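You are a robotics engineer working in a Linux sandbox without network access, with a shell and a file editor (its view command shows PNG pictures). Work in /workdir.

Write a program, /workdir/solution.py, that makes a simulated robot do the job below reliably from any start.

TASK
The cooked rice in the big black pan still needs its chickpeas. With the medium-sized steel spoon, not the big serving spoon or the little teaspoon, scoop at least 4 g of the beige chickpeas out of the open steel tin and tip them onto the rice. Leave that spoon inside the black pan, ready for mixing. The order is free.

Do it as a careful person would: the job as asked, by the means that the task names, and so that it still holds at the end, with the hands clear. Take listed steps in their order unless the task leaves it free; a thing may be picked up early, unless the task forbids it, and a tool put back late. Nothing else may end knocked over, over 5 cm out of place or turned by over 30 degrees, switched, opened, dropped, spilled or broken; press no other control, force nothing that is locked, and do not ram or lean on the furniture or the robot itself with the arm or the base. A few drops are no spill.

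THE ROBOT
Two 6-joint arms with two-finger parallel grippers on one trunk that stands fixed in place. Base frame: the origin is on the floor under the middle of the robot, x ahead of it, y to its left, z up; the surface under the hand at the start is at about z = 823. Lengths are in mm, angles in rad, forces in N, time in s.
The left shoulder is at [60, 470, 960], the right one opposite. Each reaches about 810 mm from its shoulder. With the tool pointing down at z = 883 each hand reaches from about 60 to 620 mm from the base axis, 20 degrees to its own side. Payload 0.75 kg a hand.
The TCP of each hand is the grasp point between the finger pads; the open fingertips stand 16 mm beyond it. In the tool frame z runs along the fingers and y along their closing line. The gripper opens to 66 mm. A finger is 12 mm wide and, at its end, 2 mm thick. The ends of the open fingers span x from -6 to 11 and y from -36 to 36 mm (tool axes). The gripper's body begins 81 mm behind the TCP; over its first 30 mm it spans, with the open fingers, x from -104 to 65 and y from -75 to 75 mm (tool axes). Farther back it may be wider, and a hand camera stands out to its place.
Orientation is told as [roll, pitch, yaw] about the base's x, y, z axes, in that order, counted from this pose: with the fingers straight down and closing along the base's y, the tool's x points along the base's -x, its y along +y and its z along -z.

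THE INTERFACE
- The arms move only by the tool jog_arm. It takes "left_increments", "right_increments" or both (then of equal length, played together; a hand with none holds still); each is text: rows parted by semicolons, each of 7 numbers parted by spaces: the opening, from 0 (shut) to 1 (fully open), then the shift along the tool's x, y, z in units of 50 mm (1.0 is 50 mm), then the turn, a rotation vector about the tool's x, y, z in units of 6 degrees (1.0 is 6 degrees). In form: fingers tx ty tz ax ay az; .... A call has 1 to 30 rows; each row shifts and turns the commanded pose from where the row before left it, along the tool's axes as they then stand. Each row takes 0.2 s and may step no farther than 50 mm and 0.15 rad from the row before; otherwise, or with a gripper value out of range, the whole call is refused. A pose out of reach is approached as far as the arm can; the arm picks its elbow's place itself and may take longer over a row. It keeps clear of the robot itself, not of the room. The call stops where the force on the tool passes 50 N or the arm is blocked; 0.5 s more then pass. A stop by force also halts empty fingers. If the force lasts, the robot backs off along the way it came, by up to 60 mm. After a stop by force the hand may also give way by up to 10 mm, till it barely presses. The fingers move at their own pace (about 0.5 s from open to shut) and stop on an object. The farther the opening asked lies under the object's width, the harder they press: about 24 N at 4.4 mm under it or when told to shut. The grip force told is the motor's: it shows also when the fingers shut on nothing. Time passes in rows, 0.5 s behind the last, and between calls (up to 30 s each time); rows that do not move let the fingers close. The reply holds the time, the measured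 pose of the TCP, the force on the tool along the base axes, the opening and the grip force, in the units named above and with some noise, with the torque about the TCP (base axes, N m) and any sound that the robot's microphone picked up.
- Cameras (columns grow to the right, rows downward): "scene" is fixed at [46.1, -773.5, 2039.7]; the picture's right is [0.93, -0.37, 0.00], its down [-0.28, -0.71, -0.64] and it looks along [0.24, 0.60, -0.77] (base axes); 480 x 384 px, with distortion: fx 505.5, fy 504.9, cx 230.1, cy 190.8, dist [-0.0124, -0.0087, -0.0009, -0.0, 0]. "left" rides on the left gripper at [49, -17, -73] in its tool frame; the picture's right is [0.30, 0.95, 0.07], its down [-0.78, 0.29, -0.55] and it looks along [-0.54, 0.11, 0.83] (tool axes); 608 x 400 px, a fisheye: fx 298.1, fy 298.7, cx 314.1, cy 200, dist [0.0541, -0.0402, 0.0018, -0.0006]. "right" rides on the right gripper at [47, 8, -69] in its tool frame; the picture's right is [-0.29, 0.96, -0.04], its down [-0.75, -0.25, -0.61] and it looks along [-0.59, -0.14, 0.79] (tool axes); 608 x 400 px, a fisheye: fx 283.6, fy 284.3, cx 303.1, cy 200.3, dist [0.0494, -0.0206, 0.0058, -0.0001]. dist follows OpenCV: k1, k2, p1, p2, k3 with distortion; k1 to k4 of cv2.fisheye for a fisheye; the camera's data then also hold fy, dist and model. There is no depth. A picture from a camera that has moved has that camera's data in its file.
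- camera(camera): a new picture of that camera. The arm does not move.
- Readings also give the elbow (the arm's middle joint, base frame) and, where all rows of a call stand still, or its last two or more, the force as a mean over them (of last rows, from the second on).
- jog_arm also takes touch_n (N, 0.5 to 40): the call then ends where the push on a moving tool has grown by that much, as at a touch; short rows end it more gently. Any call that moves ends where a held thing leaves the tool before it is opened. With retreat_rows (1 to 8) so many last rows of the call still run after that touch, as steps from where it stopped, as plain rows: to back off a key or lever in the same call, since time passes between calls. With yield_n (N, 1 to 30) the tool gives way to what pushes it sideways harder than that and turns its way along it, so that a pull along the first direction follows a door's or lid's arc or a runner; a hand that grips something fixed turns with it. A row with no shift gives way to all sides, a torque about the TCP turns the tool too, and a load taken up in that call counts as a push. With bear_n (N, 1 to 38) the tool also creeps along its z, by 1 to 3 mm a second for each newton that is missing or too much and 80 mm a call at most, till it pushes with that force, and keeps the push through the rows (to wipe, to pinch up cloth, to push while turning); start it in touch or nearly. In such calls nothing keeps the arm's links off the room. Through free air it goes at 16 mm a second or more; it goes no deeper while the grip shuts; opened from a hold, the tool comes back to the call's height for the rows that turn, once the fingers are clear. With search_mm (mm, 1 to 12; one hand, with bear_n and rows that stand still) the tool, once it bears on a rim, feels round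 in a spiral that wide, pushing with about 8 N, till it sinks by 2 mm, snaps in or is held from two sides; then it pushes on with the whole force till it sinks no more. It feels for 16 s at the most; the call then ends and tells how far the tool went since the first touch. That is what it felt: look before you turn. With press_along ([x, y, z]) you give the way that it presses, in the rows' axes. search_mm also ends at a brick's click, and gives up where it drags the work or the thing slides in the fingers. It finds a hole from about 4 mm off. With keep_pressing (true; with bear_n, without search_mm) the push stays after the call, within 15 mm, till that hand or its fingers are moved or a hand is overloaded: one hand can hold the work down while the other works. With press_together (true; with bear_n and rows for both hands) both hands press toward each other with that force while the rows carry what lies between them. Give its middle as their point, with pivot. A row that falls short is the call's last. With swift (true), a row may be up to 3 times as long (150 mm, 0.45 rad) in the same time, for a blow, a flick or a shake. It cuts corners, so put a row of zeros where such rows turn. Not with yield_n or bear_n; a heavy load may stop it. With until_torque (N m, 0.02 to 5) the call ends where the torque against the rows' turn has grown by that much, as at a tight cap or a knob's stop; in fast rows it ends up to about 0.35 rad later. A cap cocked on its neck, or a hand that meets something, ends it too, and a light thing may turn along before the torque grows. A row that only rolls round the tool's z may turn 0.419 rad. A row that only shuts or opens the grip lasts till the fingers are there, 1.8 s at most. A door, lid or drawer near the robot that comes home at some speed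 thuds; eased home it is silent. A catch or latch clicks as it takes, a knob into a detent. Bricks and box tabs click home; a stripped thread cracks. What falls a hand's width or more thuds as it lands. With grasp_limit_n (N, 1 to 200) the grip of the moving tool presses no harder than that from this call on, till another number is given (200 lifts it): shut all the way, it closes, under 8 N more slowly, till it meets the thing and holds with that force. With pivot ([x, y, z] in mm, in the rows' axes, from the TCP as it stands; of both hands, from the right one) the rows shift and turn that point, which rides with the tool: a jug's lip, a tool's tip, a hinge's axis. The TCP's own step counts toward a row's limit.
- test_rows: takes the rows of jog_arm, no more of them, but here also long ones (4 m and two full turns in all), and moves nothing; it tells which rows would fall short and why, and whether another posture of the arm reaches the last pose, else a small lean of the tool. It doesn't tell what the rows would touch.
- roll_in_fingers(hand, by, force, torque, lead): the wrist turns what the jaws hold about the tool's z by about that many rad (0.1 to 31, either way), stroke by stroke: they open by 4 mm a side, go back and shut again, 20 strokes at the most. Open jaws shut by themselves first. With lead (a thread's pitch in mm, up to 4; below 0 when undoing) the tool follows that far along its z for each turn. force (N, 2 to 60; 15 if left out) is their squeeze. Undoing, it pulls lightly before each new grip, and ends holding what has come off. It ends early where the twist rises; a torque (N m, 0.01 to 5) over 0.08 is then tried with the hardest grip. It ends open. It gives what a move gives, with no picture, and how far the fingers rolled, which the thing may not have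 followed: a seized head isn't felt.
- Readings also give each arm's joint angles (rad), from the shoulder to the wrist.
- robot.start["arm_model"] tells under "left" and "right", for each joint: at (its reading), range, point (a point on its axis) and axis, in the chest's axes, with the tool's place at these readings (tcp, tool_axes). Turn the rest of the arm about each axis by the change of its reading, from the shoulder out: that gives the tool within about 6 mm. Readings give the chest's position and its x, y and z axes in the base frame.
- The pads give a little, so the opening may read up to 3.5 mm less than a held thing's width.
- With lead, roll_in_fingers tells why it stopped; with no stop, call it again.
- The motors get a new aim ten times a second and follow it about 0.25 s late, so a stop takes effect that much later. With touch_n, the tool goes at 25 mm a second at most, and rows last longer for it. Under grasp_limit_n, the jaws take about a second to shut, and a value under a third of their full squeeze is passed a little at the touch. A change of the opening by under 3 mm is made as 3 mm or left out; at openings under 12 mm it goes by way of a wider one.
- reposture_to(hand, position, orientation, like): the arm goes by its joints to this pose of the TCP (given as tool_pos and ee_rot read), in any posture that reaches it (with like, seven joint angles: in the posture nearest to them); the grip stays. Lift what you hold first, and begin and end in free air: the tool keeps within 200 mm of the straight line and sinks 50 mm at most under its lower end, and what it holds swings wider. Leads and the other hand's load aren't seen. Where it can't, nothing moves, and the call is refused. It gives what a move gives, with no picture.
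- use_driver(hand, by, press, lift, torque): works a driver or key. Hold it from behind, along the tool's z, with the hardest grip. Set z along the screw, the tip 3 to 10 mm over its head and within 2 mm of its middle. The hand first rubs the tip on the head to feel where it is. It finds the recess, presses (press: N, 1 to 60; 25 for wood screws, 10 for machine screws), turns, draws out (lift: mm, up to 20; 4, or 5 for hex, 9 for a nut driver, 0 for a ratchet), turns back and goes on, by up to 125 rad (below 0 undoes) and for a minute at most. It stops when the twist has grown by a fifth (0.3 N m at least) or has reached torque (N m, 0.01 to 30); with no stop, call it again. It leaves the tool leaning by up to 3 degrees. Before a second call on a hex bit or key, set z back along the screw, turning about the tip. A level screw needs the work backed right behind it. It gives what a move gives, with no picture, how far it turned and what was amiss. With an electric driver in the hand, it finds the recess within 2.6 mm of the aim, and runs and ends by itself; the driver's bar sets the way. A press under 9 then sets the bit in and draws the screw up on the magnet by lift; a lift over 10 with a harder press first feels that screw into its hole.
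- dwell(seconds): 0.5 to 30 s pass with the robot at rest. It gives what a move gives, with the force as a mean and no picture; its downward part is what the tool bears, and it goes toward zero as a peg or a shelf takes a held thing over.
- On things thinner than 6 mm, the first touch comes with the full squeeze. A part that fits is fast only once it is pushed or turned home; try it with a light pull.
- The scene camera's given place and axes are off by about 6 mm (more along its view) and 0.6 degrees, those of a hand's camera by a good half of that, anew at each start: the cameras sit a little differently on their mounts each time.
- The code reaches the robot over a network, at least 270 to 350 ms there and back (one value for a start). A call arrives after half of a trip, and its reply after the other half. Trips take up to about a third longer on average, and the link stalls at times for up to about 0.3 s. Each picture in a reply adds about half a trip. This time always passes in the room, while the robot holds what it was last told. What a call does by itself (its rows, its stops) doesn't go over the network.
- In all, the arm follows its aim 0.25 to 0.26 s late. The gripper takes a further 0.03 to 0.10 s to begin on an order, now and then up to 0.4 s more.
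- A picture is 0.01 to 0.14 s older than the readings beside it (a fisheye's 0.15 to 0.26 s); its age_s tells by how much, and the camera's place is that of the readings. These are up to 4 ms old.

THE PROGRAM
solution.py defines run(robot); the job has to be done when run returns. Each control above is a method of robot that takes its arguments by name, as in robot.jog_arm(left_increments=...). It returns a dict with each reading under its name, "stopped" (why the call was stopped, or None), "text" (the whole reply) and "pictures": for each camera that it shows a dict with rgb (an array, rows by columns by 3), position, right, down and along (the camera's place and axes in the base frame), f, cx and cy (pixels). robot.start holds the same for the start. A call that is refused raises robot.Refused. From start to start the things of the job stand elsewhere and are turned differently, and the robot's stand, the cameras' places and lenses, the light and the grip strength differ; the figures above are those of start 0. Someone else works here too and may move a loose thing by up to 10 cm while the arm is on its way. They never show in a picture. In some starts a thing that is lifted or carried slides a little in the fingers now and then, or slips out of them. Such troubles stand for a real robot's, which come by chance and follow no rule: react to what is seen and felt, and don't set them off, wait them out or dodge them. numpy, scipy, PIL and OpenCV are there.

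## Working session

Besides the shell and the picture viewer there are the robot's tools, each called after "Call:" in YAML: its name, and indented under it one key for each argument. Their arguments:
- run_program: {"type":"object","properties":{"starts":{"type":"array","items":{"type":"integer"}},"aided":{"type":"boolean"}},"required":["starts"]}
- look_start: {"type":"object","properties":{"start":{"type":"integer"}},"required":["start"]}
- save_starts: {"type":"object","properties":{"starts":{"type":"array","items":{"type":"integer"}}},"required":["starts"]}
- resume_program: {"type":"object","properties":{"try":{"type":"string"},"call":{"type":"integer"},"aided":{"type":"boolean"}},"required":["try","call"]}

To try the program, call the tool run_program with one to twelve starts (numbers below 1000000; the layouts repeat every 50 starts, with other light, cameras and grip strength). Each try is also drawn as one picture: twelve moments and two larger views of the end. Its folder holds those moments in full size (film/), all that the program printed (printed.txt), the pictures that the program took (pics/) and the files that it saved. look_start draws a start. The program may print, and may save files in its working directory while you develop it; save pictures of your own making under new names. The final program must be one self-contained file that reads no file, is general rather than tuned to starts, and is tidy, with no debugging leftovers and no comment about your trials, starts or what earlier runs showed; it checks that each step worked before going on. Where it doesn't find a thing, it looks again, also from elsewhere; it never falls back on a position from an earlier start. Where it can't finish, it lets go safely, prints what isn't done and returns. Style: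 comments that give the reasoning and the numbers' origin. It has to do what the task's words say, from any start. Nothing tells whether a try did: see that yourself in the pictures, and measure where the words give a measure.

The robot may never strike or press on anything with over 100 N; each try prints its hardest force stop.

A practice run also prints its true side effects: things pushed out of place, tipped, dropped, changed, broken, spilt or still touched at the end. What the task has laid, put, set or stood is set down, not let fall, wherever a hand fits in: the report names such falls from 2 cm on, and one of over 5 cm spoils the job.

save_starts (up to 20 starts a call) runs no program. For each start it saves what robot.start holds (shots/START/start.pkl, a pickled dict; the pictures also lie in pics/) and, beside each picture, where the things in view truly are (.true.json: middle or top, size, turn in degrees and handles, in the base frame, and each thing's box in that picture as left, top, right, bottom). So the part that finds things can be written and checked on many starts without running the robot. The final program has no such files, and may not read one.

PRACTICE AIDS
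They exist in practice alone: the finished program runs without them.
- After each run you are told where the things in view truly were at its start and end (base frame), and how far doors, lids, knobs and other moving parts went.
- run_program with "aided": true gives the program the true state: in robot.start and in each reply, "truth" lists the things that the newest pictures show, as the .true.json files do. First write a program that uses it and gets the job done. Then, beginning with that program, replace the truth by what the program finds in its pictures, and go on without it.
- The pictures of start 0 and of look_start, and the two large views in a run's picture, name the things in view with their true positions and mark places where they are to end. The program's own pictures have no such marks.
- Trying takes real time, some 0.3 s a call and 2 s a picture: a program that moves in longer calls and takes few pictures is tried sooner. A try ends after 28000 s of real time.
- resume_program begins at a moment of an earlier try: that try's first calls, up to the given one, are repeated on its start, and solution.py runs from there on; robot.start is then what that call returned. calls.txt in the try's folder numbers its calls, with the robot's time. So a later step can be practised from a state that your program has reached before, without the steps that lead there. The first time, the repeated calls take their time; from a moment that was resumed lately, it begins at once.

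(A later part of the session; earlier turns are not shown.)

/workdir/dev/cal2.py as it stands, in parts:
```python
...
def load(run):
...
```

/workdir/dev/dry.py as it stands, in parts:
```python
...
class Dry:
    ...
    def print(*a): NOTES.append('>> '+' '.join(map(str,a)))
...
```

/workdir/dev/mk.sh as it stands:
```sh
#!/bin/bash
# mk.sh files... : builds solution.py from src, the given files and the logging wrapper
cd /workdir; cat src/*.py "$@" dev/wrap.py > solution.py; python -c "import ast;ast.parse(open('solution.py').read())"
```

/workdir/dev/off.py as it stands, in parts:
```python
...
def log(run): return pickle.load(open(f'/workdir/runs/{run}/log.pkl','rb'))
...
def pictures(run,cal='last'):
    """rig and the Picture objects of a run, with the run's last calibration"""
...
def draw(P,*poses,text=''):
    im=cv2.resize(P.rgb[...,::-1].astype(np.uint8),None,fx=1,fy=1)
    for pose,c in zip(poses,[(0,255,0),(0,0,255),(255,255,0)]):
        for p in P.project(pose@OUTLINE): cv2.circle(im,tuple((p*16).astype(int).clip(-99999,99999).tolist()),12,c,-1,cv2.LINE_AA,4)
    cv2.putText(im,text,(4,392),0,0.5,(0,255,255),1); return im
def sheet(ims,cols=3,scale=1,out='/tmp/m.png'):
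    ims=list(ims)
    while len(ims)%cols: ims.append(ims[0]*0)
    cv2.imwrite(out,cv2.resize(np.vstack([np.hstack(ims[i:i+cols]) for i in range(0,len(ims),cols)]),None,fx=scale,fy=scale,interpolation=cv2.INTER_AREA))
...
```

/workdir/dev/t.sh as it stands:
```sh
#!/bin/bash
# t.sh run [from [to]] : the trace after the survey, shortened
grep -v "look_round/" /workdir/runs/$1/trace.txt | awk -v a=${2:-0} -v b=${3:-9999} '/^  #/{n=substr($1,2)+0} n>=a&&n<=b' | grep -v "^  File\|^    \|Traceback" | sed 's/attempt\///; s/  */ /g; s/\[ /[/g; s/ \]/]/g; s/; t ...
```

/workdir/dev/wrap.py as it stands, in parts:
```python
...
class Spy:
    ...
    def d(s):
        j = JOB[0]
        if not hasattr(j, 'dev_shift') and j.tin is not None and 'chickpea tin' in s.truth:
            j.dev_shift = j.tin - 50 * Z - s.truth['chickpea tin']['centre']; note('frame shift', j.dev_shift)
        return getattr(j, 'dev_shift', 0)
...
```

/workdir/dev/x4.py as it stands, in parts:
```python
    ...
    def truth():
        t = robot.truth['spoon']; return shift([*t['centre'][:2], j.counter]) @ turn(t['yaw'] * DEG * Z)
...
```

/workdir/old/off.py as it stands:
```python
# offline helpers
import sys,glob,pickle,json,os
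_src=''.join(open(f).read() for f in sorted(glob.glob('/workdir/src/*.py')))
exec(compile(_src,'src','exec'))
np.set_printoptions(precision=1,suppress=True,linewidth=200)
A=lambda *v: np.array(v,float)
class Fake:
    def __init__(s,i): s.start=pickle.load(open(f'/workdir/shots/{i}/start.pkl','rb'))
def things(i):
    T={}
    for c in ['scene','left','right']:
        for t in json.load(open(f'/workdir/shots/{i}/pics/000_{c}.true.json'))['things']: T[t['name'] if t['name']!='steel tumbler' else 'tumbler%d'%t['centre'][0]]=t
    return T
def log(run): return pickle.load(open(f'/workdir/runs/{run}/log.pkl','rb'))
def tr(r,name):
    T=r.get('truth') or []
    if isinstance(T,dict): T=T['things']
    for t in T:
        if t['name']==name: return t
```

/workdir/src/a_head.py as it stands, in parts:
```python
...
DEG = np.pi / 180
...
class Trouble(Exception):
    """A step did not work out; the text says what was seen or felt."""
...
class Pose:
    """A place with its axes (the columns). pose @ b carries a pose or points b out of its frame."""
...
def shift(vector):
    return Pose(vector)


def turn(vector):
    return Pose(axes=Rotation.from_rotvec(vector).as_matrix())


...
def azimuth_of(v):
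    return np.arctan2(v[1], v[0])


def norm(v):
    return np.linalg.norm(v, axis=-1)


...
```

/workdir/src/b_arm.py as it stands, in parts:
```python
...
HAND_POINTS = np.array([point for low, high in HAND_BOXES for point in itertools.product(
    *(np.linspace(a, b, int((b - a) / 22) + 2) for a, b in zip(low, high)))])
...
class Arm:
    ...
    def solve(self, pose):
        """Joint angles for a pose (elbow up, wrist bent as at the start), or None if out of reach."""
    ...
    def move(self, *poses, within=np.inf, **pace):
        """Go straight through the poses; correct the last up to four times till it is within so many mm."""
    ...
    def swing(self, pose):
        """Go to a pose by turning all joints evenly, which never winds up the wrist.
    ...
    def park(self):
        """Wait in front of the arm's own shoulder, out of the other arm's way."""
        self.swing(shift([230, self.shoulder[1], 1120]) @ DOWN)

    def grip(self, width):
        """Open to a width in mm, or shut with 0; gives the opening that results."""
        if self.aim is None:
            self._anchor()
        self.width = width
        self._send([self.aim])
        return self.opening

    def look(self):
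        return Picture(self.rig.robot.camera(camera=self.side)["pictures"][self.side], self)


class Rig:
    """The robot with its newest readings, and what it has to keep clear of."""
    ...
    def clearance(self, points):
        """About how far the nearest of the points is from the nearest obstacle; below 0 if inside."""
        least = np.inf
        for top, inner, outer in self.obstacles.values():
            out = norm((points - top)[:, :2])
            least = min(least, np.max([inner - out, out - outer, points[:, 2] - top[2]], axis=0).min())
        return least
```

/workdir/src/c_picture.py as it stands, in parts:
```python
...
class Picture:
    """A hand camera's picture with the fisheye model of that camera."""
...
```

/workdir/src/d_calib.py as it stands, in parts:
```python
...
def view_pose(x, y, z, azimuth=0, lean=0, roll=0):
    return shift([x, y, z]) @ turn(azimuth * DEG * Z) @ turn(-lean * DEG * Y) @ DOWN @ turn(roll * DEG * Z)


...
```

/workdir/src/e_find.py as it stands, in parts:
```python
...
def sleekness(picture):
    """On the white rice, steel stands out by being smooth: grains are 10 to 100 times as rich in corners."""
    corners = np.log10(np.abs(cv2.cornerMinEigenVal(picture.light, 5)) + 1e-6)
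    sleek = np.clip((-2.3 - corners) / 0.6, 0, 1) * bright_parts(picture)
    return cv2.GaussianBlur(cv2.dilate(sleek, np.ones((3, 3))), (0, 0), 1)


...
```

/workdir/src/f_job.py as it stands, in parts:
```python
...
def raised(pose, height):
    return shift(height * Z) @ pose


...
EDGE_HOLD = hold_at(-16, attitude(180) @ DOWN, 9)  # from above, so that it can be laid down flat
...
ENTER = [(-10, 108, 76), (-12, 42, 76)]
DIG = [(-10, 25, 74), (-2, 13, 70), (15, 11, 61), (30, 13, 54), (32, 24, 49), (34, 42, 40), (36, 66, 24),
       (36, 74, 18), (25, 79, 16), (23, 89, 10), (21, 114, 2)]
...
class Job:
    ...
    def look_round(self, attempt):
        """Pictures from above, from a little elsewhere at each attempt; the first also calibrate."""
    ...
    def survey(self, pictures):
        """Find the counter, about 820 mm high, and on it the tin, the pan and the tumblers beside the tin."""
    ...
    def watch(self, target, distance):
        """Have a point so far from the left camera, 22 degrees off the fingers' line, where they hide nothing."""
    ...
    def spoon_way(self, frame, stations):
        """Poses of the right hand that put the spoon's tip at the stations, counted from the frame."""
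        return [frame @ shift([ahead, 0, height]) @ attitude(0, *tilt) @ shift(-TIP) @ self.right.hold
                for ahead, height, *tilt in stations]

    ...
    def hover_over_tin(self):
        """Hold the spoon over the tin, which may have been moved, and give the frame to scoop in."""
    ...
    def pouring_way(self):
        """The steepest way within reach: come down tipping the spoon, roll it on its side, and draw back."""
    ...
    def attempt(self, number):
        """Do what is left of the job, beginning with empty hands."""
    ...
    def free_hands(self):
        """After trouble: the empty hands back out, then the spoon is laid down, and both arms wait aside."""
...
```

```bash
cd /workdir && cat >> dev/off.py <<'P'
def bare_pictures(run,like,names):
    """Pictures of a run without a log, with the calibration of another run on the same start"""
    rig,Ps=pictures(like); raw=Rig(type('F',(),dict(start=log(like)[0]['r']))); out=[]
    for n in names:
        side=n.split('_')[1]; d=json.load(open(f'/workdir/runs/{run}/pics/{n}.json')); d['rgb']=cv2.imread(f'/workdir/runs/{run}/pics/{n}.png')[...,::-1]
        on=[p for p in Ps if p.arm.side==side][0].on_tool
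        u,_,vt=np.linalg.svd(np.array([d['right'],d['down'],d['along']],float).T)
        a=getattr(raw,side); a.allows=lambda q:True; q=a.solve(Pose(d['position'],u@vt)@on.inverse)
        if side=='left': q=q*[-1,1,1,-1,1,-1]
        rig.reading={side+'_joint angles':np.insert(q,2,0),side+'_opening':66}
        P=Picture(d,getattr(rig,side)); P.n=n; out.append(P)
    return rig,out
def job_state(run):
    s=[e['state'] for e in log(run) if e.get('state')][-1]['job']
    return {k:(np.array(v[1]) if isinstance(v,tuple) and v[0]=='array' else v) for k,v in s.items()}
P
cat > dev/lean1.py <<'P'
exec(open('/workdir/dev/off.py').read())
rig,Ps=bare_pictures('051_start422','052_start422',['126_left','128_left','130_left','133_left','136_right','138_right'])
S=job_state('052_start422'); print(S['rice'],S['pan'])
ims=[]
for P in Ps:
    ims+=[draw(P,text=P.n),cv2.cvtColor((sleekness(P)*255).astype(np.uint8),cv2.COLOR_GRAY2BGR)]
sheet(ims,4,0.7)
P
python dev/lean1.py
```

```text
[500. 122. 867.] [500. 122. 911.]
```

View /tmp/m.png

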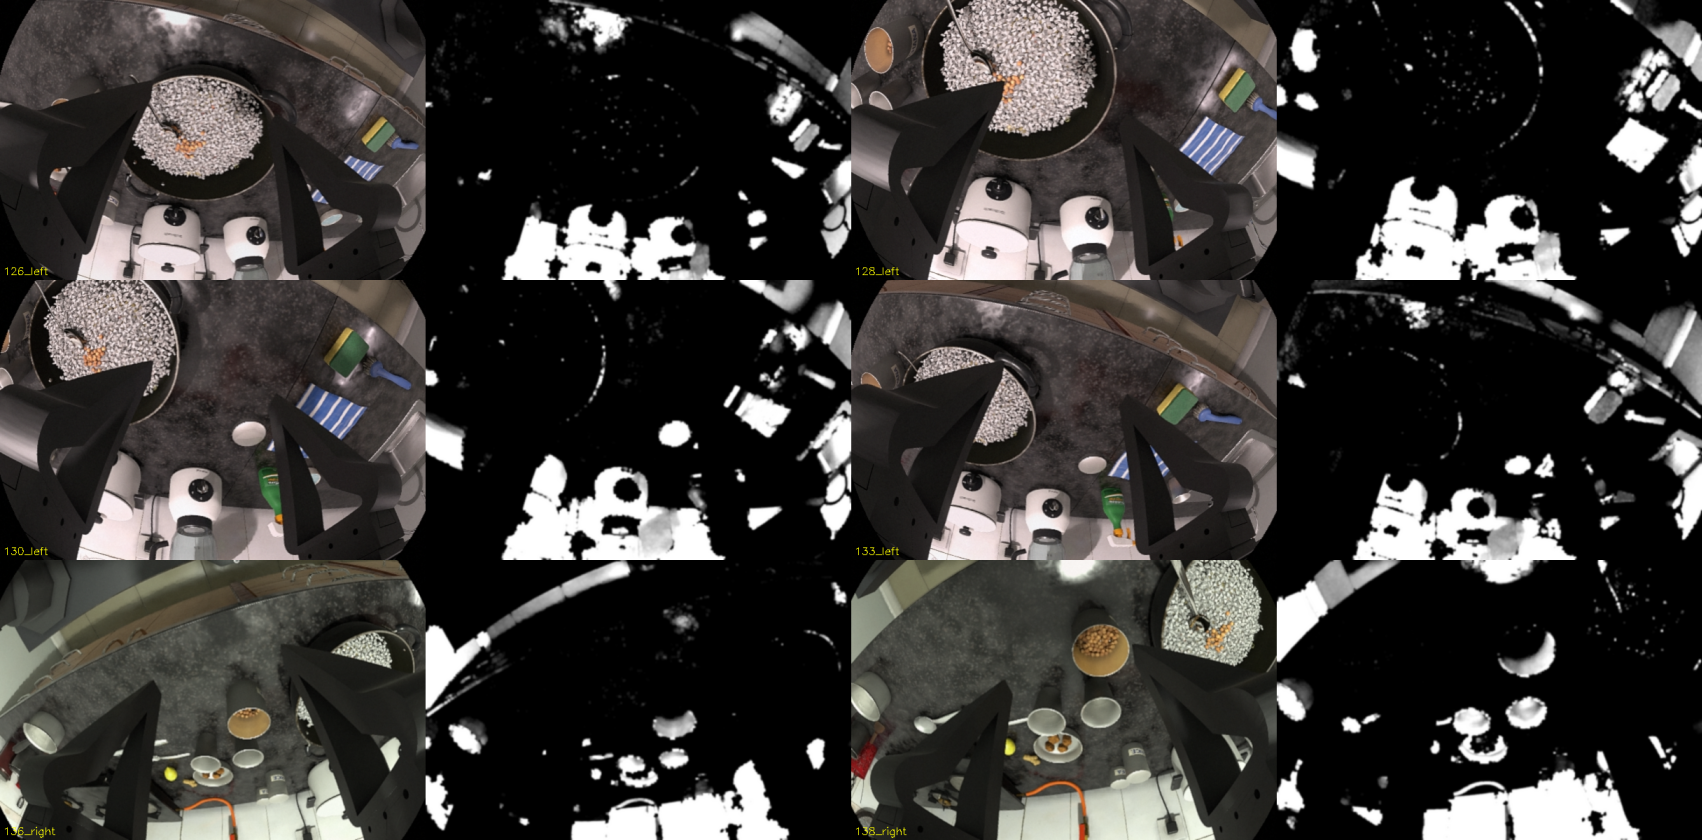

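```bash
cd /workdir && dev/t.sh 047_start133 205 225 | grep "#" | sed 's/ p\[.*op/ op/' | cut -c1-150; python - <<'P'
import glob,re,numpy as np
np.set_printoptions(precision=0,suppress=True)
for f in sorted(glob.glob('/workdir/runs/04[5-8]_*/trace.txt')+glob.glob('/workdir/runs/052_*/trace.txt')):
    rows=[]
    for l in open(f):
        m=re.search(r' R (\S+) .* c\[(.*?)\] h\[(.*?)\]',l)
        if m and ('pour' in m[1] or 'pass_to_left/offer' in m[1]):
            c,h=[np.array(m[i].split(),float) for i in (2,3)]
            d=(c-h)/(c-h)[2]; rows.append((np.degrees(np.arctan(d[0])),(h+d*(16-h[2]))[0],np.hypot(c[0]-3,c[2]-16)))
    if rows: print(f.split('/')[3],' '.join('%3.0f/%4.1f/%2.0f'%r for r in rows[:6]))
P
```

```text
 #205 t506 R take_like_a_pen/take_over/move op1.6/43.6 F[-4 -12 1] | c[2.4 5. 59.1] h[3.8 0.7 33.] y2 t12
 #206 t508 R take_over/shut_on_spoon/grip op1.6/1.6 F[-5 -11 0] | c[3.3 3.5 58.9] h[4.8 0.2 32.8] y2 t12
 #207 t510 L take_over/let_go/grip op44.4/1.6 F[-3 3 -1] | c[14.4 -4.6 6.8] h[-10.7 -0.8 13.8] y3 t12
 #208 t513 L take_over/let_go/move op44.4/1.6 F[17 -16 -3] | c[14.1 -7.2 89.1] h[-11. -3.4 96.1] y3 t12
 #209 t517 L watch/swing op65.6/1.6 F[16 -11 4]
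 #210 t522 L watch/swing op65.6/1.6 F[10 -7 9]
 #211 t526 R scoop/hover_over_tin/swing op65.6/1.6 F[-2 0 -7] | c[1.2 4.3 60.] h[4. 0.5 33.3] y33 t55
 #212 t528 R scoop/hover_over_tin/move op65.6/1.6 F[-8 -15 -9] | c[1.3 3.9 59.8] h[3.9 -0. 33.6] y36 t65
 #213 cam right scoop/hover_over_tin/look
 #214 t532 R scoop/move op65.6/1.6 F[8 13 5] | c[1.3 3.5 60.] h[3.9 0.7 34.1] y39 t75
 #215 t537 R scoop/move op65.6/1.6 F[6 15 -5] | c[0.1 3.4 59.4] h[3.2 -0.5 33.8] y30 t44
 #216 t543 R scoop/move op65.6/1.6 F[-1 -8 8] | c[-0.6 3.5 60.] h[2.2 -0.6 34.1] y30 t2
 #217 t546 R scoop/move op65.6/1.6 F[2 11 -11] | c[-2.5 2.5 59.2] h[1.7 -1.2 33.7] y32 t2
 #218 t550 R pour/move op65.6/1.6 F[-6 -16 3] | c[-4.3 2.7 61.2] h[2.2 -0.8 36.7] y64 t2
 #219 cam left pour/look
 #220 t555 R pour/move op65.6/1.6 F[-8 -25 -5] | c[-8.1 3.7 59.7] h[0.9 -0.3 36.] y80 t52
 #221 t562 R pour/move op65.6/1.6 F[5 20 -2] | c[-5.1 3.7 62.] h[2.2 -0.4 36.5] y68 t40
 #222 t564 R pour/move op65.6/1.6 F[7 17 -2] | c[-7.3 3.4 61.] h[1. -0.6 35.9] y73 t37
 #223 cam left weigh/look
 #224 t568 R pass_to_left/offer/swing opped in row 10 (right hand): the held thing left the tool
046_start18  -1/ 4.3/46   2/ 1.6/45   6/ 4.6/46   7/ 4.8/46   6/ 2.9/46   0/ 5.9/51
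046_start22   2/ 4.9/49  -1/ 5.7/49   9/ 6.6/51   9/ 6.7/51   6/ 7.3/52
046_start4  -6/ 4.2/45  -9/ 4.5/44  -2/ 4.2/44  -2/ 4.3/44  -3/ 4.8/45  -1/ 1.4/48
046_start73  11/11.2/53  11/12.1/54  10/12.8/53  13/13.9/54  14/14.9/55   2/ 7.7/49
047_start105  -0/ 3.0/47  -1/ 3.7/47   3/ 3.8/47   3/ 4.2/48   2/ 3.6/47
047_start123   1/ 3.7/45   2/ 2.6/45   2/ 3.9/45   4/ 2.2/44   4/ 3.0/45  -4/ 5.5/44
047_start133 -15/ 7.7/46 -21/ 8.5/45 -16/ 8.1/47 -18/ 7.6/46
047_start50  -1/ 3.4/46  -1/ 2.9/46   2/ 3.0/45   3/ 3.0/46   1/ 3.9/45
047_start52  -1/ 3.4/45   1/ 2.1/44   7/ 3.2/45   5/ 3.9/45   4/ 1.3/45
047_start54  -4/ 2.8/43  -3/ 1.4/43   3/ 2.1/42   3/ 3.1/42   3/ 1.4/43  -4/ 3.5/45
047_start62   4/-0.1/47   3/ 1.8/48   5/ 3.1/47   6/ 1.7/47   5/ 0.9/48
047_start65   0/ 1.7/53   1/ 1.1/51   2/ 0.7/52   0/ 1.4/52   2/ 0.9/52
047_start67  -5/ 6.6/46  -8/ 6.1/45  -2/ 5.9/46  -1/ 6.8/46  -5/ 6.4/46
047_start68  -1/ 2.5/48   1/ 2.4/47   8/ 3.5/47   8/ 2.2/47   7/ 1.6/48
047_start70   1/ 4.0/48   2/ 2.3/46   4/ 3.3/46   4/ 2.6/47   2/ 4.4/47
047_start77   2/ 2.9/52   6/ 1.7/51   4/ 3.6/51   2/ 4.0/51   6/ 1.4/53
048_start133   0/ 4.3/46   2/ 3.2/45   9/ 7.3/52  11/ 5.0/51   7/ 9.2/51
048_start57  -2/ 3.2/46  -2/ 2.9/47   0/ 2.8/47  -0/ 2.8/46  -2/ 3.0/47
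048_start58   3/ 2.5/46   2/ 2.4/46   7/ 3.2/47   7/ 2.3/47   6/ 1.7/46
048_start59  -1/ 3.7/48  -0/ 2.3/47   7/ 1.9/47   6/ 2.7/47   5/ 3.0/48
048_start61  -4/ 5.2/45  -2/ 4.6/44  -3/ 4.9/45  -2/ 4.4/45  -2/ 5.2/45
048_start63  -1/ 3.4/46  -2/ 2.7/45   3/ 3.6/46   2/ 3.5/46   1/ 3.9/46
048_start64  -3/ 1.3/42  -3/ 1.3/44  -2/ 1.9/42  -1/ 1.2/43  -4/ 1.7/44
048_start66  -2/ 3.4/46  -1/ 3.0/47   1/ 3.9/48   2/ 2.3/47   0/ 3.9/48
048_start74  -0/ 3.8/45  -2/ 4.4/44   3/ 4.7/45   3/ 5.1/45   2/ 3.8/46
048_start75   8/ 8.4/51  12/ 7.2/53  13/ 7.4/53  14/12.6/54  18/13.9/56
048_start76   4/ 2.2/43   2/ 3.6/44  10/ 2.8/43   8/ 3.8/44  10/ 1.2/43
048_start80   8/ 6.7/52   8/ 6.6/51   7/ 7.4/52   6/ 7.8/52   6/ 7.2/51
052_start422   2/ 3.7/46   3/ 4.7/48  10/ 5.9/50   9/ 6.9/50  11/ 7.5/54
052_start426   0/ 4.8/41  -0/ 4.1/41   1/ 5.7/41   2/ 6.5/41   0/ 4.5/40  -1/ 4.5/46
```

```bash
cd /workdir && cat > dev/drop.py <<'P'

# ---- dev: lets the spoon go at a moment chosen by the layout
_MOMENTS = {3: 'carry', 4: 'tip', 5: 'roll', 6: 'back', 7: 'meet', 8: 'carry', 9: 'tip', 10: 'roll', 11: 'back', 12: 'meet', 13: 'dig', 14: 'hover'}
_PANS = {3: (460, 44), 4: (421, 354), 5: (585, 238), 6: (448, 252), 7: (442, 190), 8: (443, 102), 9: (489, 148), 10: (421, 196), 11: (423, 134), 12: (435, 176), 13: (471, 210), 14: (513, 142)}
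_dropped = []
def _moment(self):
    if _dropped: return None
    c = self.rig.robot.truth['black cooking pan']['centre']
    return _MOMENTS[min(_PANS, key=lambda k: norm(np.subtract(_PANS[k], c[:2])))]
def _drop(self):
    _dropped.append(_moment(self)); self.right.hold = None; self.right.grip(9); self.right.grip(9); self.right.grip(0)
    raise Trouble('injected drop at ' + _dropped[0])
_scoop, _pour, _take = Job.scoop, Job.pour, Job.take_over
def _scoop2(self):
    m = _moment(self)
    if m not in ('dig', 'hover'): return _scoop(self)
    frame = self.hover_over_tin()
    if m == 'dig':
        self.right.move(*self.spoon_way(frame, ENTER), speed=60); self.right.move(*self.spoon_way(frame, DIG[:5]), speed=28, spin=0.2)
    _drop(self)
def _pour2(self):
    m = _moment(self); right = self.right
    if m not in ('carry', 'tip', 'roll', 'back'): return _pour(self)
    way = self.pouring_way(); over = way[0]
    right.move(raised(right.pose, over.at[2] - right.pose.at[2]), over, speed=80, spin=0.3)
    if m == 'tip': right.move(*way[:3], speed=60, spin=0.4)
    if m in ('roll', 'back'):
        right.move(*way[:4], speed=60, spin=0.4); right.move(*way[4:5 if m == 'roll' else 7], speed=120, spin=0.9)
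    _drop(self)
def _take2(self, taker, hold, look_first=False):
    if hold is EDGE_HOLD and _moment(self) == 'meet': _drop(self)
    _take(self, taker, hold, look_first)
Job.scoop, Job.pour, Job.take_over = _scoop2, _pour2, _take2
P
cat > dev/drop_look.py <<'P'

def run(robot):
    job = Job(robot)
    for number in range(4):
        try:
            if number: job.free_hands()
            if _dropped: break
            job.attempt(number)
        except Trouble as t: print(t)
    job.survey(job.look_round(1))
    job.right.park()
    for d in (410, 300):
        job.watch(job.rice, d); job.left.look()
    job.left.park()
    arm = job.right
    for d in (410, 300):
        eye = np.array([50, 0, -70]) + d * (turn(-22 * DEG * Y) @ Z)
        for lean in range(10, 61, 5):
            pose = view_pose(*job.rice, azimuth_of(job.rice - arm.shoulder) / DEG, lean) @ shift(-eye)
            if arm.solve(pose) is not None and job.rig.clearance(pose @ HAND_POINTS) > 90:
                arm.swing(pose); arm.look(); break
P
dev/mk.sh dev/drop.py dev/drop_look.py
```

```text
(no output)
```

Call:
run_program:
  starts: [503,504,505,506,507,508,509,510,511,512,513,514]
  aided: true

```text
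start 503: the program ran to its end; ended at 305 s after 121 calls; force stops 0; side effects: none; picture: runs/053_start503/film.png
truly, at the start (base frame, mm): spoon middle [361.0, -390.0, 836.0], turned 9.0 degrees; chickpea tin middle [452.0, -187.0, 877.0], turned 98.0 degrees; black cooking pan middle [460.0, 44.0, 883.0], turned -165.0 degrees; steel tumbler middle [540.0, -276.0, 873.0], turned -42.0 degrees; steel tumbler middle [571.0, -182.0, 873.0], turned -123.0 degrees
truly, at the end (base frame, mm): spoon middle [403.0, -77.0, 905.0], turned 96.0 degrees; chickpea tin middle [462.0, -186.0, 877.0], turned 99.0 degrees; black cooking pan middle [460.0, 44.0, 883.0], turned -165.0 degrees; steel tumbler middle [571.0, -182.0, 873.0], turned -123.0 degrees; steel tumbler middle [540.0, -276.0, 873.0], turned -42.0 degrees; sponge middle [384.0, 589.0, 843.0]; dish brush middle [382.0, 784.0, 846.0], turned -88.0 degrees
truly, parts that move: rice cooker heat dial turns from 210 (shut) to 0 (open) degrees: 210 at the start, 210 to 210 on the way, 210 at the end; top left drawer unit drawer slides from 0 (shut) to 475 (open) mm: 0 at the start, 0 to 0 on the way, 0 at the end; left pot cupboard door turns from 0 (shut) to 108 (open) degrees: 0 at the start, 0 to 0 on the way, 0 at the end; large burner knob turns from 0 (shut) to 180 (open) degrees: 0 at the start, 0 to 0 on the way, 0 at the end
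injected drop at carry

start 504: the program ran to its end; ended at 304 s after 127 calls; force stops 0; side effects: none; picture: runs/053_start504/film.png
truly, at the start (base frame, mm): spoon middle [328.0, -164.0, 821.0], turned 165.0 degrees; chickpea tin middle [348.0, 62.0, 862.0], turned 93.0 degrees; black cooking pan middle [421.0, 354.0, 869.0], turned -1.0 degrees; tea pan middle [333.0, -653.0, 862.0], turned -93.0 degrees; steel rice spoon middle [491.0, -369.0, 824.0], turned -80.0 degrees; large burner knob middle [616.0, -494.0, 858.0], turned to 0.0 degrees (shut 0.0, open 180.0)
truly, at the end (base frame, mm): spoon middle [359.0, 260.0, 888.0], turned 49.0 degrees; chickpea tin middle [349.0, 62.0, 862.0], turned 93.0 degrees; black cooking pan middle [421.0, 354.0, 869.0], turned -1.0 degrees; steel tumbler middle [576.0, 33.0, 858.0], turned -145.0 degrees; steel tumbler middle [561.0, -75.0, 858.0], turned -115.0 degrees
truly, parts that move: large burner knob turns from 0 (shut) to 180 (open) degrees: 0 at the start, 0 to 0 on the way, 0 at the end; left pot cupboard door turns from 0 (shut) to 108 (open) degrees: 0 at the start, 0 to 0 on the way, 0 at the end; top left drawer unit drawer slides from 0 (shut) to 475 (open) mm: 0 at the start, 0 to 0 on the way, 0 at the end
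injected drop at tip

start 505: the program ran to its end; ended at 317 s after 134 calls; force stops 0; side effects: none; picture: runs/053_start505/film.png
truly, at the start (base frame, mm): spoon middle [515.0, -178.0, 819.0], turned -148.0 degrees; chickpea tin middle [506.0, -10.0, 861.0], turned 44.0 degrees; black cooking pan middle [585.0, 238.0, 867.0], turned -169.0 degrees
truly, at the end (base frame, mm): spoon middle [478.0, 150.0, 896.0], turned 35.0 degrees; chickpea tin middle [506.0, -10.0, 861.0], turned 44.0 degrees; black cooking pan middle [585.0, 238.0, 867.0], turned -169.0 degrees; steel tumbler middle [686.0, -55.0, 857.0], turned -98.0 degrees; steel tumbler middle [750.0, -150.0, 857.0], turned -87.0 degrees
truly, parts that move: large burner knob turns from 0 (shut) to 180 (open) degrees: 0 at the start, 0 to 0 on the way, 0 at the end; left pot cupboard door turns from 0 (shut) to 108 (open) degrees: 0 at the start, 0 to 0 on the way, 0 at the end; top left drawer unit drawer slides from 0 (shut) to 475 (open) mm: 0 at the start, 0 to 0 on the way, 0 at the end
injected drop at roll

start 506: the program ran to its end; ended at 320 s after 126 calls; force stops 0; side effects: none; picture: runs/053_start506/film.png
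truly, at the start (base frame, mm): spoon middle [398.0, -222.0, 833.0], turned 117.0 degrees; chickpea tin middle [290.0, -129.0, 874.0], turned 63.0 degrees; black cooking pan middle [449.0, 252.0, 881.0], turned -178.0 degrees; steel tumbler middle [514.0, -203.0, 870.0], turned -135.0 degrees; steel tumbler middle [556.0, -66.0, 870.0], turned -143.0 degrees
truly, at the end (base frame, mm): spoon middle [328.0, 189.0, 894.0], turned -31.0 degrees; chickpea tin middle [296.0, -127.0, 874.0], turned 63.0 degrees; black cooking pan middle [449.0, 252.0, 881.0], turned -178.0 degrees; steel tumbler middle [556.0, -66.0, 870.0], turned -143.0 degrees; sponge middle [300.0, 677.0, 841.0]; steel tumbler middle [514.0, -203.0, 870.0], turned -135.0 degrees; chickpea tin lid middle [505.0, 535.0, 832.0], turned -138.0 degrees; lump of jaggery middle [661.0, -135.0, 840.0], turned -28.0 degrees
truly, parts that move: rice cooker heat dial turns from 210 (shut) to 0 (open) degrees: 210 at the start, 210 to 210 on the way, 210 at the end; blender speed dial turns from 0 (shut) to 120 (open) degrees: 0 at the start, 0 to 0 on the way, 0 at the end; large burner knob turns from 0 (shut) to 180 (open) degrees: 0 at the start, 0 to 0 on the way, 0 at the end; top left drawer unit drawer slides from 0 (shut) to 475 (open) mm: 0 at the start, 0 to 0 on the way, 0 at the end
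injected drop at back

start 507: the program ran to its end; ended at 317 s after 132 calls; force stops 0; side effects: none; picture: runs/053_start507/film.png
truly, at the start (base frame, mm): spoon middle [287.0, -262.0, 827.0], turned -74.0 degrees; chickpea tin middle [365.0, -106.0, 869.0], turned 11.0 degrees; black cooking pan middle [442.0, 190.0, 875.0], turned -78.0 degrees; steel tumbler middle [467.0, -134.0, 865.0], turned -98.0 degrees; steel tumbler middle [600.0, -220.0, 865.0], turned -47.0 degrees
truly, at the end (base frame, mm): spoon middle [455.0, 190.0, 871.0], turned 79.0 degrees; chickpea tin middle [364.0, -106.0, 869.0], turned 11.0 degrees; black cooking pan middle [442.0, 190.0, 875.0], turned -78.0 degrees; steel tumbler middle [467.0, -134.0, 865.0], turned -98.0 degrees; sponge middle [319.0, 655.0, 835.0]; steel tumbler middle [600.0, -220.0, 865.0], turned -47.0 degrees; chickpea tin lid middle [564.0, 447.0, 826.0], turned -41.0 degrees
truly, parts that move: rice cooker heat dial turns from 210 (shut) to 0 (open) degrees: 210 at the start, 210 to 210 on the way, 210 at the end; top left drawer unit drawer slides from 0 (shut) to 475 (open) mm: 0 at the start, 0 to 0 on the way, 0 at the end; blender speed dial turns from 0 (shut) to 120 (open) degrees: 0 at the start, 0 to 0 on the way, 0 at the end; large burner knob turns from 0 (shut) to 180 (open) degrees: 0 at the start, 0 to 0 on the way, 0 at the end
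About 8.3 g of chickpeas show on the rice.
injected drop at meet

start 508: the program ran to its end; ended at 480 s after 212 calls; force stops 0; side effects: none; picture: runs/053_start508/film.png
truly, at the start (base frame, mm): spoon middle [323.0, -325.0, 831.0], turned 113.0 degrees; chickpea tin middle [321.0, -157.0, 872.0], turned 132.0 degrees; black cooking pan middle [443.0, 102.0, 878.0], turned 180.0 degrees; steel tumbler middle [472.0, -212.0, 868.0], turned -146.0 degrees; steel tumbler middle [542.0, -286.0, 868.0], turned -137.0 degrees
truly, at the end (base frame, mm): spoon middle [338.0, 28.0, 898.0], turned 35.0 degrees; chickpea tin middle [324.0, -156.0, 872.0], turned 132.0 degrees; black cooking pan middle [443.0, 102.0, 878.0], turned 180.0 degrees; steel tumbler middle [472.0, -212.0, 868.0], turned -146.0 degrees; steel tumbler middle [542.0, -286.0, 868.0], turned -137.0 degrees; rice cooker heat dial middle [766.0, 66.0, 874.0], turned to 210.0 degrees (shut 210.0, open 0.0)
truly, parts that move: rice cooker heat dial turns from 210 (shut) to 0 (open) degrees: 210 at the start, 210 to 210 on the way, 210 at the end; top left drawer unit drawer slides from 0 (shut) to 475 (open) mm: 0 at the start, 0 to 0 on the way, 0 at the end; left pot cupboard door turns from 0 (shut) to 108 (open) degrees: 0 at the start, 0 to 0 on the way, 0 at the end
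the spoon is no longer where it was
the spoon has rolled in the right fingers
injected drop at carry

start 509: the program ran to its end; ended at 432 s after 197 calls; force stops 0; side effects: none; picture: runs/053_start509/film.png
truly, at the start (base frame, mm): spoon middle [383.0, -312.0, 823.0], turned -141.0 degrees; chickpea tin middle [414.0, -167.0, 864.0], turned -5.0 degrees; black cooking pan middle [489.0, 148.0, 871.0], turned 96.0 degrees; steel tumbler middle [561.0, -273.0, 860.0], turned -58.0 degrees
truly, at the end (base frame, mm): spoon middle [459.0, 115.0, 865.0], turned 45.0 degrees; chickpea tin middle [414.0, -166.0, 864.0], turned -5.0 degrees; black cooking pan middle [489.0, 148.0, 871.0], turned 96.0 degrees; sponge middle [353.0, 587.0, 831.0]; steel tumbler middle [638.0, -184.0, 860.0], turned -128.0 degrees; steel tumbler middle [561.0, -273.0, 860.0], turned -58.0 degrees; dish brush middle [340.0, 781.0, 834.0], turned -85.0 degrees
truly, parts that move: rice cooker heat dial turns from 210 (shut) to 0 (open) degrees: 210 at the start, 210 to 210 on the way, 210 at the end; top left drawer unit drawer slides from 0 (shut) to 475 (open) mm: 0 at the start, 0 to 0 on the way, 0 at the end; large burner knob turns from 0 (shut) to 180 (open) degrees: 0 at the start, 0 to 0 on the way, 0 at the end; left pot cupboard door turns from 0 (shut) to 108 (open) degrees: 0 at the start, 0 to 0 on the way, 0 at the end
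the spoon is no longer where it was
the spoon is no longer where it was
injected drop at tip

start 510: the program ran to its end; ended at 295 s after 124 calls; force stops 0; side effects: none; picture: runs/053_start510/film.png
truly, at the start (base frame, mm): spoon middle [331.0, -268.0, 823.0], turned 17.0 degrees; chickpea tin middle [460.0, -95.0, 864.0], turned -39.0 degrees; black cooking pan middle [421.0, 196.0, 870.0], turned -94.0 degrees; steel tumbler middle [564.0, -176.0, 860.0], turned -70.0 degrees; steel tumbler middle [572.0, -72.0, 860.0], turned -94.0 degrees
truly, at the end (base frame, mm): spoon middle [338.0, 126.0, 891.0], turned 49.0 degrees; chickpea tin middle [460.0, -95.0, 864.0], turned -38.0 degrees; black cooking pan middle [421.0, 196.0, 870.0], turned -94.0 degrees; steel tumbler middle [572.0, -72.0, 860.0], turned -94.0 degrees; sponge middle [361.0, 667.0, 830.0]; steel tumbler middle [564.0, -176.0, 860.0], turned -70.0 degrees
truly, parts that move: rice cooker heat dial turns from 210 (shut) to 0 (open) degrees: 210 at the start, 210 to 210 on the way, 210 at the end; top left drawer unit drawer slides from 0 (shut) to 475 (open) mm: 0 at the start, 0 to 0 on the way, 0 at the end; left pot cupboard door turns from 0 (shut) to 108 (open) degrees: 0 at the start, 0 to 0 on the way, 0 at the end
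injected drop at roll

start 511: the program ran to its end; ended at 308 s after 127 calls; force stops 0; side effects: none; picture: runs/053_start511/film.png
truly, at the start (base frame, mm): spoon middle [431.0, -250.0, 821.0], turned -31.0 degrees; chickpea tin middle [505.0, -128.0, 863.0], turned -96.0 degrees; black cooking pan middle [423.0, 134.0, 869.0], turned 111.0 degrees; steel tumbler middle [623.0, -88.0, 859.0], turned -136.0 degrees; steel tumbler middle [673.0, -238.0, 859.0], turned -71.0 degrees
truly, at the end (base frame, mm): spoon middle [301.0, 45.0, 897.0], turned 24.0 degrees; chickpea tin middle [505.0, -128.0, 863.0], turned -96.0 degrees; black cooking pan middle [423.0, 134.0, 869.0], turned 111.0 degrees; steel tumbler middle [623.0, -88.0, 859.0], turned -136.0 degrees; top left drawer unit drawer middle [527.0, 247.0, 684.0], slid to 0.0 (shut 0.0, open 475.0)
truly, parts that move: rice cooker heat dial turns from 210 (shut) to 0 (open) degrees: 210 at the start, 210 to 210 on the way, 210 at the end; top left drawer unit drawer slides from 0 (shut) to 475 (open) mm: 0 at the start, 0 to 0 on the way, 0 at the end; large burner knob turns from 0 (shut) to 180 (open) degrees: 0 at the start, 0 to 0 on the way, 0 at the end; left pot cupboard door turns from 0 (shut) to 108 (open) degrees: 0 at the start, 0 to 0 on the way, 0 at the end
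injected drop at back

start 512: the program ran to its end; ended at 320 s after 129 calls; force stops 0; side effects: none; picture: runs/053_start512/film.png
truly, at the start (base frame, mm): spoon middle [469.0, -304.0, 832.0], turned 99.0 degrees; chickpea tin middle [352.0, -124.0, 873.0], turned -166.0 degrees; black cooking pan middle [435.0, 176.0, 879.0], turned 108.0 degrees; steel tumbler middle [545.0, -95.0, 869.0], turned -133.0 degrees; steel tumbler middle [613.0, -179.0, 869.0], turned -143.0 degrees
truly, at the end (base frame, mm): spoon middle [438.0, 150.0, 870.0], turned 54.0 degrees; chickpea tin middle [351.0, -125.0, 873.0], turned -167.0 degrees; black cooking pan middle [435.0, 176.0, 879.0], turned 108.0 degrees; sponge middle [295.0, 623.0, 839.0]; steel tumbler middle [545.0, -95.0, 869.0], turned -133.0 degrees; steel tumbler middle [613.0, -179.0, 869.0], turned -143.0 degrees; dish brush middle [274.0, 817.0, 843.0], turned -83.0 degrees
truly, parts that move: rice cooker heat dial turns from 210 (shut) to 0 (open) degrees: 210 at the start, 210 to 210 on the way, 210 at the end; top left drawer unit drawer slides from 0 (shut) to 475 (open) mm: 0 at the start, 0 to 0 on the way, 0 at the end; blender speed dial turns from 0 (shut) to 120 (open) degrees: 0 at the start, 0 to 0 on the way, 0 at the end
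About 9.3 g of chickpeas show on the rice.
injected drop at meet

start 513: the program ran to its end; ended at 454 s after 191 calls; force stops 0; side effects: none; picture: runs/053_start513/film.png
truly, at the start (base frame, mm): spoon middle [389.0, -185.0, 823.0], turned -90.0 degrees; chickpea tin middle [262.0, -85.0, 864.0], turned -140.0 degrees; black cooking pan middle [471.0, 210.0, 871.0], turned -22.0 degrees; steel tumbler middle [478.0, -141.0, 860.0], turned -71.0 degrees; steel tumbler middle [586.0, -188.0, 860.0], turned -135.0 degrees
truly, at the end (base frame, mm): spoon middle [483.0, 219.0, 860.0], turned 171.0 degrees; chickpea tin middle [262.0, -85.0, 864.0], turned -140.0 degrees; black cooking pan middle [471.0, 210.0, 871.0], turned -22.0 degrees; steel tumbler middle [478.0, -141.0, 860.0], turned -71.0 degrees; steel tumbler middle [586.0, -188.0, 860.0], turned -135.0 degrees; chickpea tin lid middle [558.0, 521.0, 822.0], turned -102.0 degrees
truly, parts that move: rice cooker heat dial turns from 210 (shut) to 0 (open) degrees: 210 at the start, 210 to 210 on the way, 210 at the end; large burner knob turns from 0 (shut) to 180 (open) degrees: 0 at the start, 0 to 0 on the way, 0 at the end; second left drawer unit drawer slides from 0 (shut) to 475 (open) mm: 0 at the start, 0 to 0 on the way, 0 at the end; blender speed dial turns from 0 (shut) to 120 (open) degrees: 0 at the start, 0 to 0 on the way, 0 at the end
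the spoon is no longer where it was
a move of the right arm is out of reach
the spoon is not in view
the spoon is not in view

start 514: the program ran to its end; ended at 277 s after 120 calls; force stops 0; side effects: none; picture: runs/053_start514/film.png
truly, at the start (base frame, mm): spoon middle [294.0, -277.0, 825.0], turned 87.0 degrees; chickpea tin middle [351.0, -129.0, 866.0], turned -171.0 degrees; black cooking pan middle [513.0, 142.0, 873.0], turned -19.0 degrees; steel tumbler middle [556.0, -170.0, 862.0], turned -94.0 degrees; steel tumbler middle [561.0, -283.0, 862.0], turned -78.0 degrees
truly, at the end (base frame, mm): spoon middle [316.0, -147.0, 912.0], turned 20.0 degrees; chickpea tin middle [351.0, -129.0, 866.0], turned -171.0 degrees; black cooking pan middle [513.0, 142.0, 873.0], turned -19.0 degrees; steel tumbler middle [556.0, -170.0, 862.0], turned -94.0 degrees; steel tumbler middle [561.0, -283.0, 862.0], turned -78.0 degrees
truly, parts that move: rice cooker heat dial turns from 210 (shut) to 0 (open) degrees: 210 at the start, 210 to 210 on the way, 210 at the end; top left drawer unit drawer slides from 0 (shut) to 475 (open) mm: 0 at the start, 0 to 0 on the way, 0 at the end; left pot cupboard door turns from 0 (shut) to 108 (open) degrees: 0 at the start, 0 to 0 on the way, 0 at the end
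injected drop at hover
```

```bash
cd /workdir && dev/t.sh 053_start513 84 118 | cut -c1-190; cat > dev/lean2.py <<'P'
exec(open('/workdir/dev/off.py').read())
ims=[]
for n in range(503,515):
    rig,Ps=pictures(f'053_start{n}')
    P=[p for p in Ps if p.arm.side=='left'][-2]
    ims.append(draw(P,text='                  %d %d'%(n,P.n))[:,110:510])
sheet(ims,4,1.1)
P
python dev/lean2.py
```

```text
 #89 t213 R pick_up/look_from_both_sides/swing p[332.6 -263.6 925.] err[0.2 -1.9 0.6] op65.9/20.2 F[2 0 8]
 #90 cam right pick_up/look_from_both_sides/look
 #91 t216 R pick_up/look_from_both_sides/swing p[512.6 -276.6 925.2] err[0.7 -1.6 0.9] op65.9/20.2 F[-16 -2 -1]
 #92 cam right pick_up/look_from_both_sides/look
sides 2 [0.3 -2. -0.3] [3.3 0.1 1.1] 0.73
hold right [40. 0. 180.]
 #93 t219 R pick_up/swing p[416.4 -253.9 936.4] err[-0.5 -0.8 -0.5] op65.9/20.2 F[15 2 -2]
 #94 t221 R pick_up/move p[423.4 -202.1 877.5] err[0.2 -0.2 1.7] op65.9/40.0 F[-11 -7 4] | c[-8.2 0.4 75.5] h[-28.9 -0.1 93.] y-94 t4
 #95 cam right pick_up/look
close [-0.1 0.3 -0.] [-0. 0. -0.6] 0.9
 #96 t224 R pick_up/move p[427.9 -169.3 839.1] err[0.7 0.4 1.5] op65.9/28.1 F[-9 -7 5] | c[-7.7 0.7 24.8] h[-28.4 0.5 42.3] y-94 t4
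 #97 t226 R pick_up/move p[426.7 -167.9 837.7] err[-0.6 1.9 0.] op65.9/28.1 F[-11 -6 3] | c[-7.4 -1. 23.] h[-28. -1.4 40.5] y-94 t4
 #98 t227 R pick_up/move p[424.5 -170.6 836.1] err[-2.8 -0.9 -1.5] op65.9/28.1 F[14 5 -7] | c[-10.7 -2.8 23.6] h[-31.5 -2.9 41.] y-94 t4
 #99 t228 R pick_up/move p[427.8 -169.2 838.2] err[0.6 0.6 0.6] op65.9/28.1 F[-12 -6 4] | c[-8.2 0.4 24.1] h[-28.9 -0.2 41.5] y-94 t4
 #100 cam right pick_up/look
close [1.4 -0.4 0.] [0. -0. 0.4] 0.73
 #101 t230 R pick_up/shut_on_spoon/grip p[427.8 -168.5 838.] op65.9/5.0 F[-10 -4 4] | c[-8.5 0.4 24.1] h[-28.3 -0.2 41.] y-94 t3
 #102 t233 R pick_up/move p[413.9 -255.4 935.4] err[-2.5 -0.9 -1.5] op65.9/5.0 F[12 5 -6] | c[-8.8 -0.6 23.7] h[-28.1 -1.1 41.2] y-94 t2
meeting [-150. 30. 0.] [-15. 10. 25.] 345
 #103 t238 R take_like_a_pen/offer/swing p[340.7 -123.8 1036.] err[-1.4 1.4 -0.1] op65.9/5.0 F[-15 -9 -5] | c[-7.4 -0.2 23.3] h[-27.8 -0.6 40.2] y-15 t26
 #104 t244 L _take2/take_over/swing p[343.4 -30.5 1039.] err[-1.2 -0.7 0.3] op43.9/5.0 F[-8 9 3] | c[20.2 -4.5 83.3] h[-5.2 0.2 89.] y-15 t26
 #105 t247 L _take2/take_over/move p[304.9 -99.1 1032.7] err[-0.3 0.1 0.1] op43.9/5.0 F[-11 17 1] | c[20.3 -3.8 4.4] h[-5.1 0.8 10.1] y-15 t26
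 #106 t248 L take_over/shut_on_spoon/grip p[304.9 -100.4 1033.6] op1.4/4.7 F[-4 7 2] | c[19.3 -4.7 4.8] h[-5.2 -0.1 9.9] y-17 t14
 #107 t250 R take_over/let_go/grip p[340.4 -123.3 1036.] op1.4/43.9 F[-12 -7 -1] | c[-7.2 1. 22.4] h[-27.5 0.4 39.3] y-17 t13
 #108 t252 R take_over/let_go/move p[391.8 -163.9 1081.] err[-0.5 -0.2 -0.6] op1.4/43.9 F[-21 -8 -8] | c[-6.9 0.4 101.9] h[-27.1 -0.2 118.9] y-17 t13
 #109 cam right take_like_a_pen/review_hold/look
review [7.2 -2.2 0.] [0. 0. 11.2] 0.38
 #110 t255 R take_like_a_pen/let_go/grip p[391.8 -163.9 1081.] op1.4/43.9 F[-22 -8 -7] | c[-6.9 0.4 101.9] h[-27.1 -0.2 118.9] y-17 t13
>> a move of the right arm is out of reach
 #111 t256 R free_hands/grip p[391.8 -163.9 1081.] op1.4/43.9 F[-21 -8 -7] | c[-6.9 0.4 101.9] h[-27.1 -0.2 118.9] y-17 t13
 #112 t262 R free_hands/park/swing p[229.7 -470.4 1121.2] err[-0.3 -0.4 1.2] op1.4/43.9 F[8 -1 10]
rest (0, 55) 180 0
 #113 t269 L free_hands/set_down/swing p[287.9 -13.6 1019.6] err[-1.2 -0.7 0.1] op1.4/43.9 F[3 -3 -6] | c[16.9 -4.6 10.6] h[-8.9 -0.4 14.3] y-115 t90
 #114 t275 L free_hands/set_down/swing p[466.6 173.1 940.8] err[-0.2 2.6 -0.] op1.4/43.9 F[-4 4 2] | c[18.9 -4.1 13.7] h[-7.3 -1. 14.9] y168 t58
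 #115 t277 L free_hands/set_down/move p[488.3 200.9 896.6] err[0.7 0.9 1.1] op1.8/43.9 F[2 -3 7] | c[18.3 -4.6 13.2] h[-7.6 -0.6 15.] y168 t58
 #116 t280 L free_hands/set_down/move p[492.4 207.7 886.5] err[0.5 1.5 1.4] op1.8/43.9 F[-1 -1 5] | c[18.4 -4.5 13.2] h[-7.2 -1. 15.8] y170 t57
 #117 t281 L set_down/let_go/grip p[493.1 208.8 885.9] op27.7/43.9 F[-1 0 4] | c[20. -10.3 15.2] h[-5.7 -7.8 20.9] y171 t42
 #118 t283 L set_down/let_go/move p[464.6 167.6 949.1] err[0.2 -0. 1.] op27.7/43.9 F[1 1 -8] | c[20.1 -11.1 95.9] h[-5.5 -8.5 101.6] y171 t41
```

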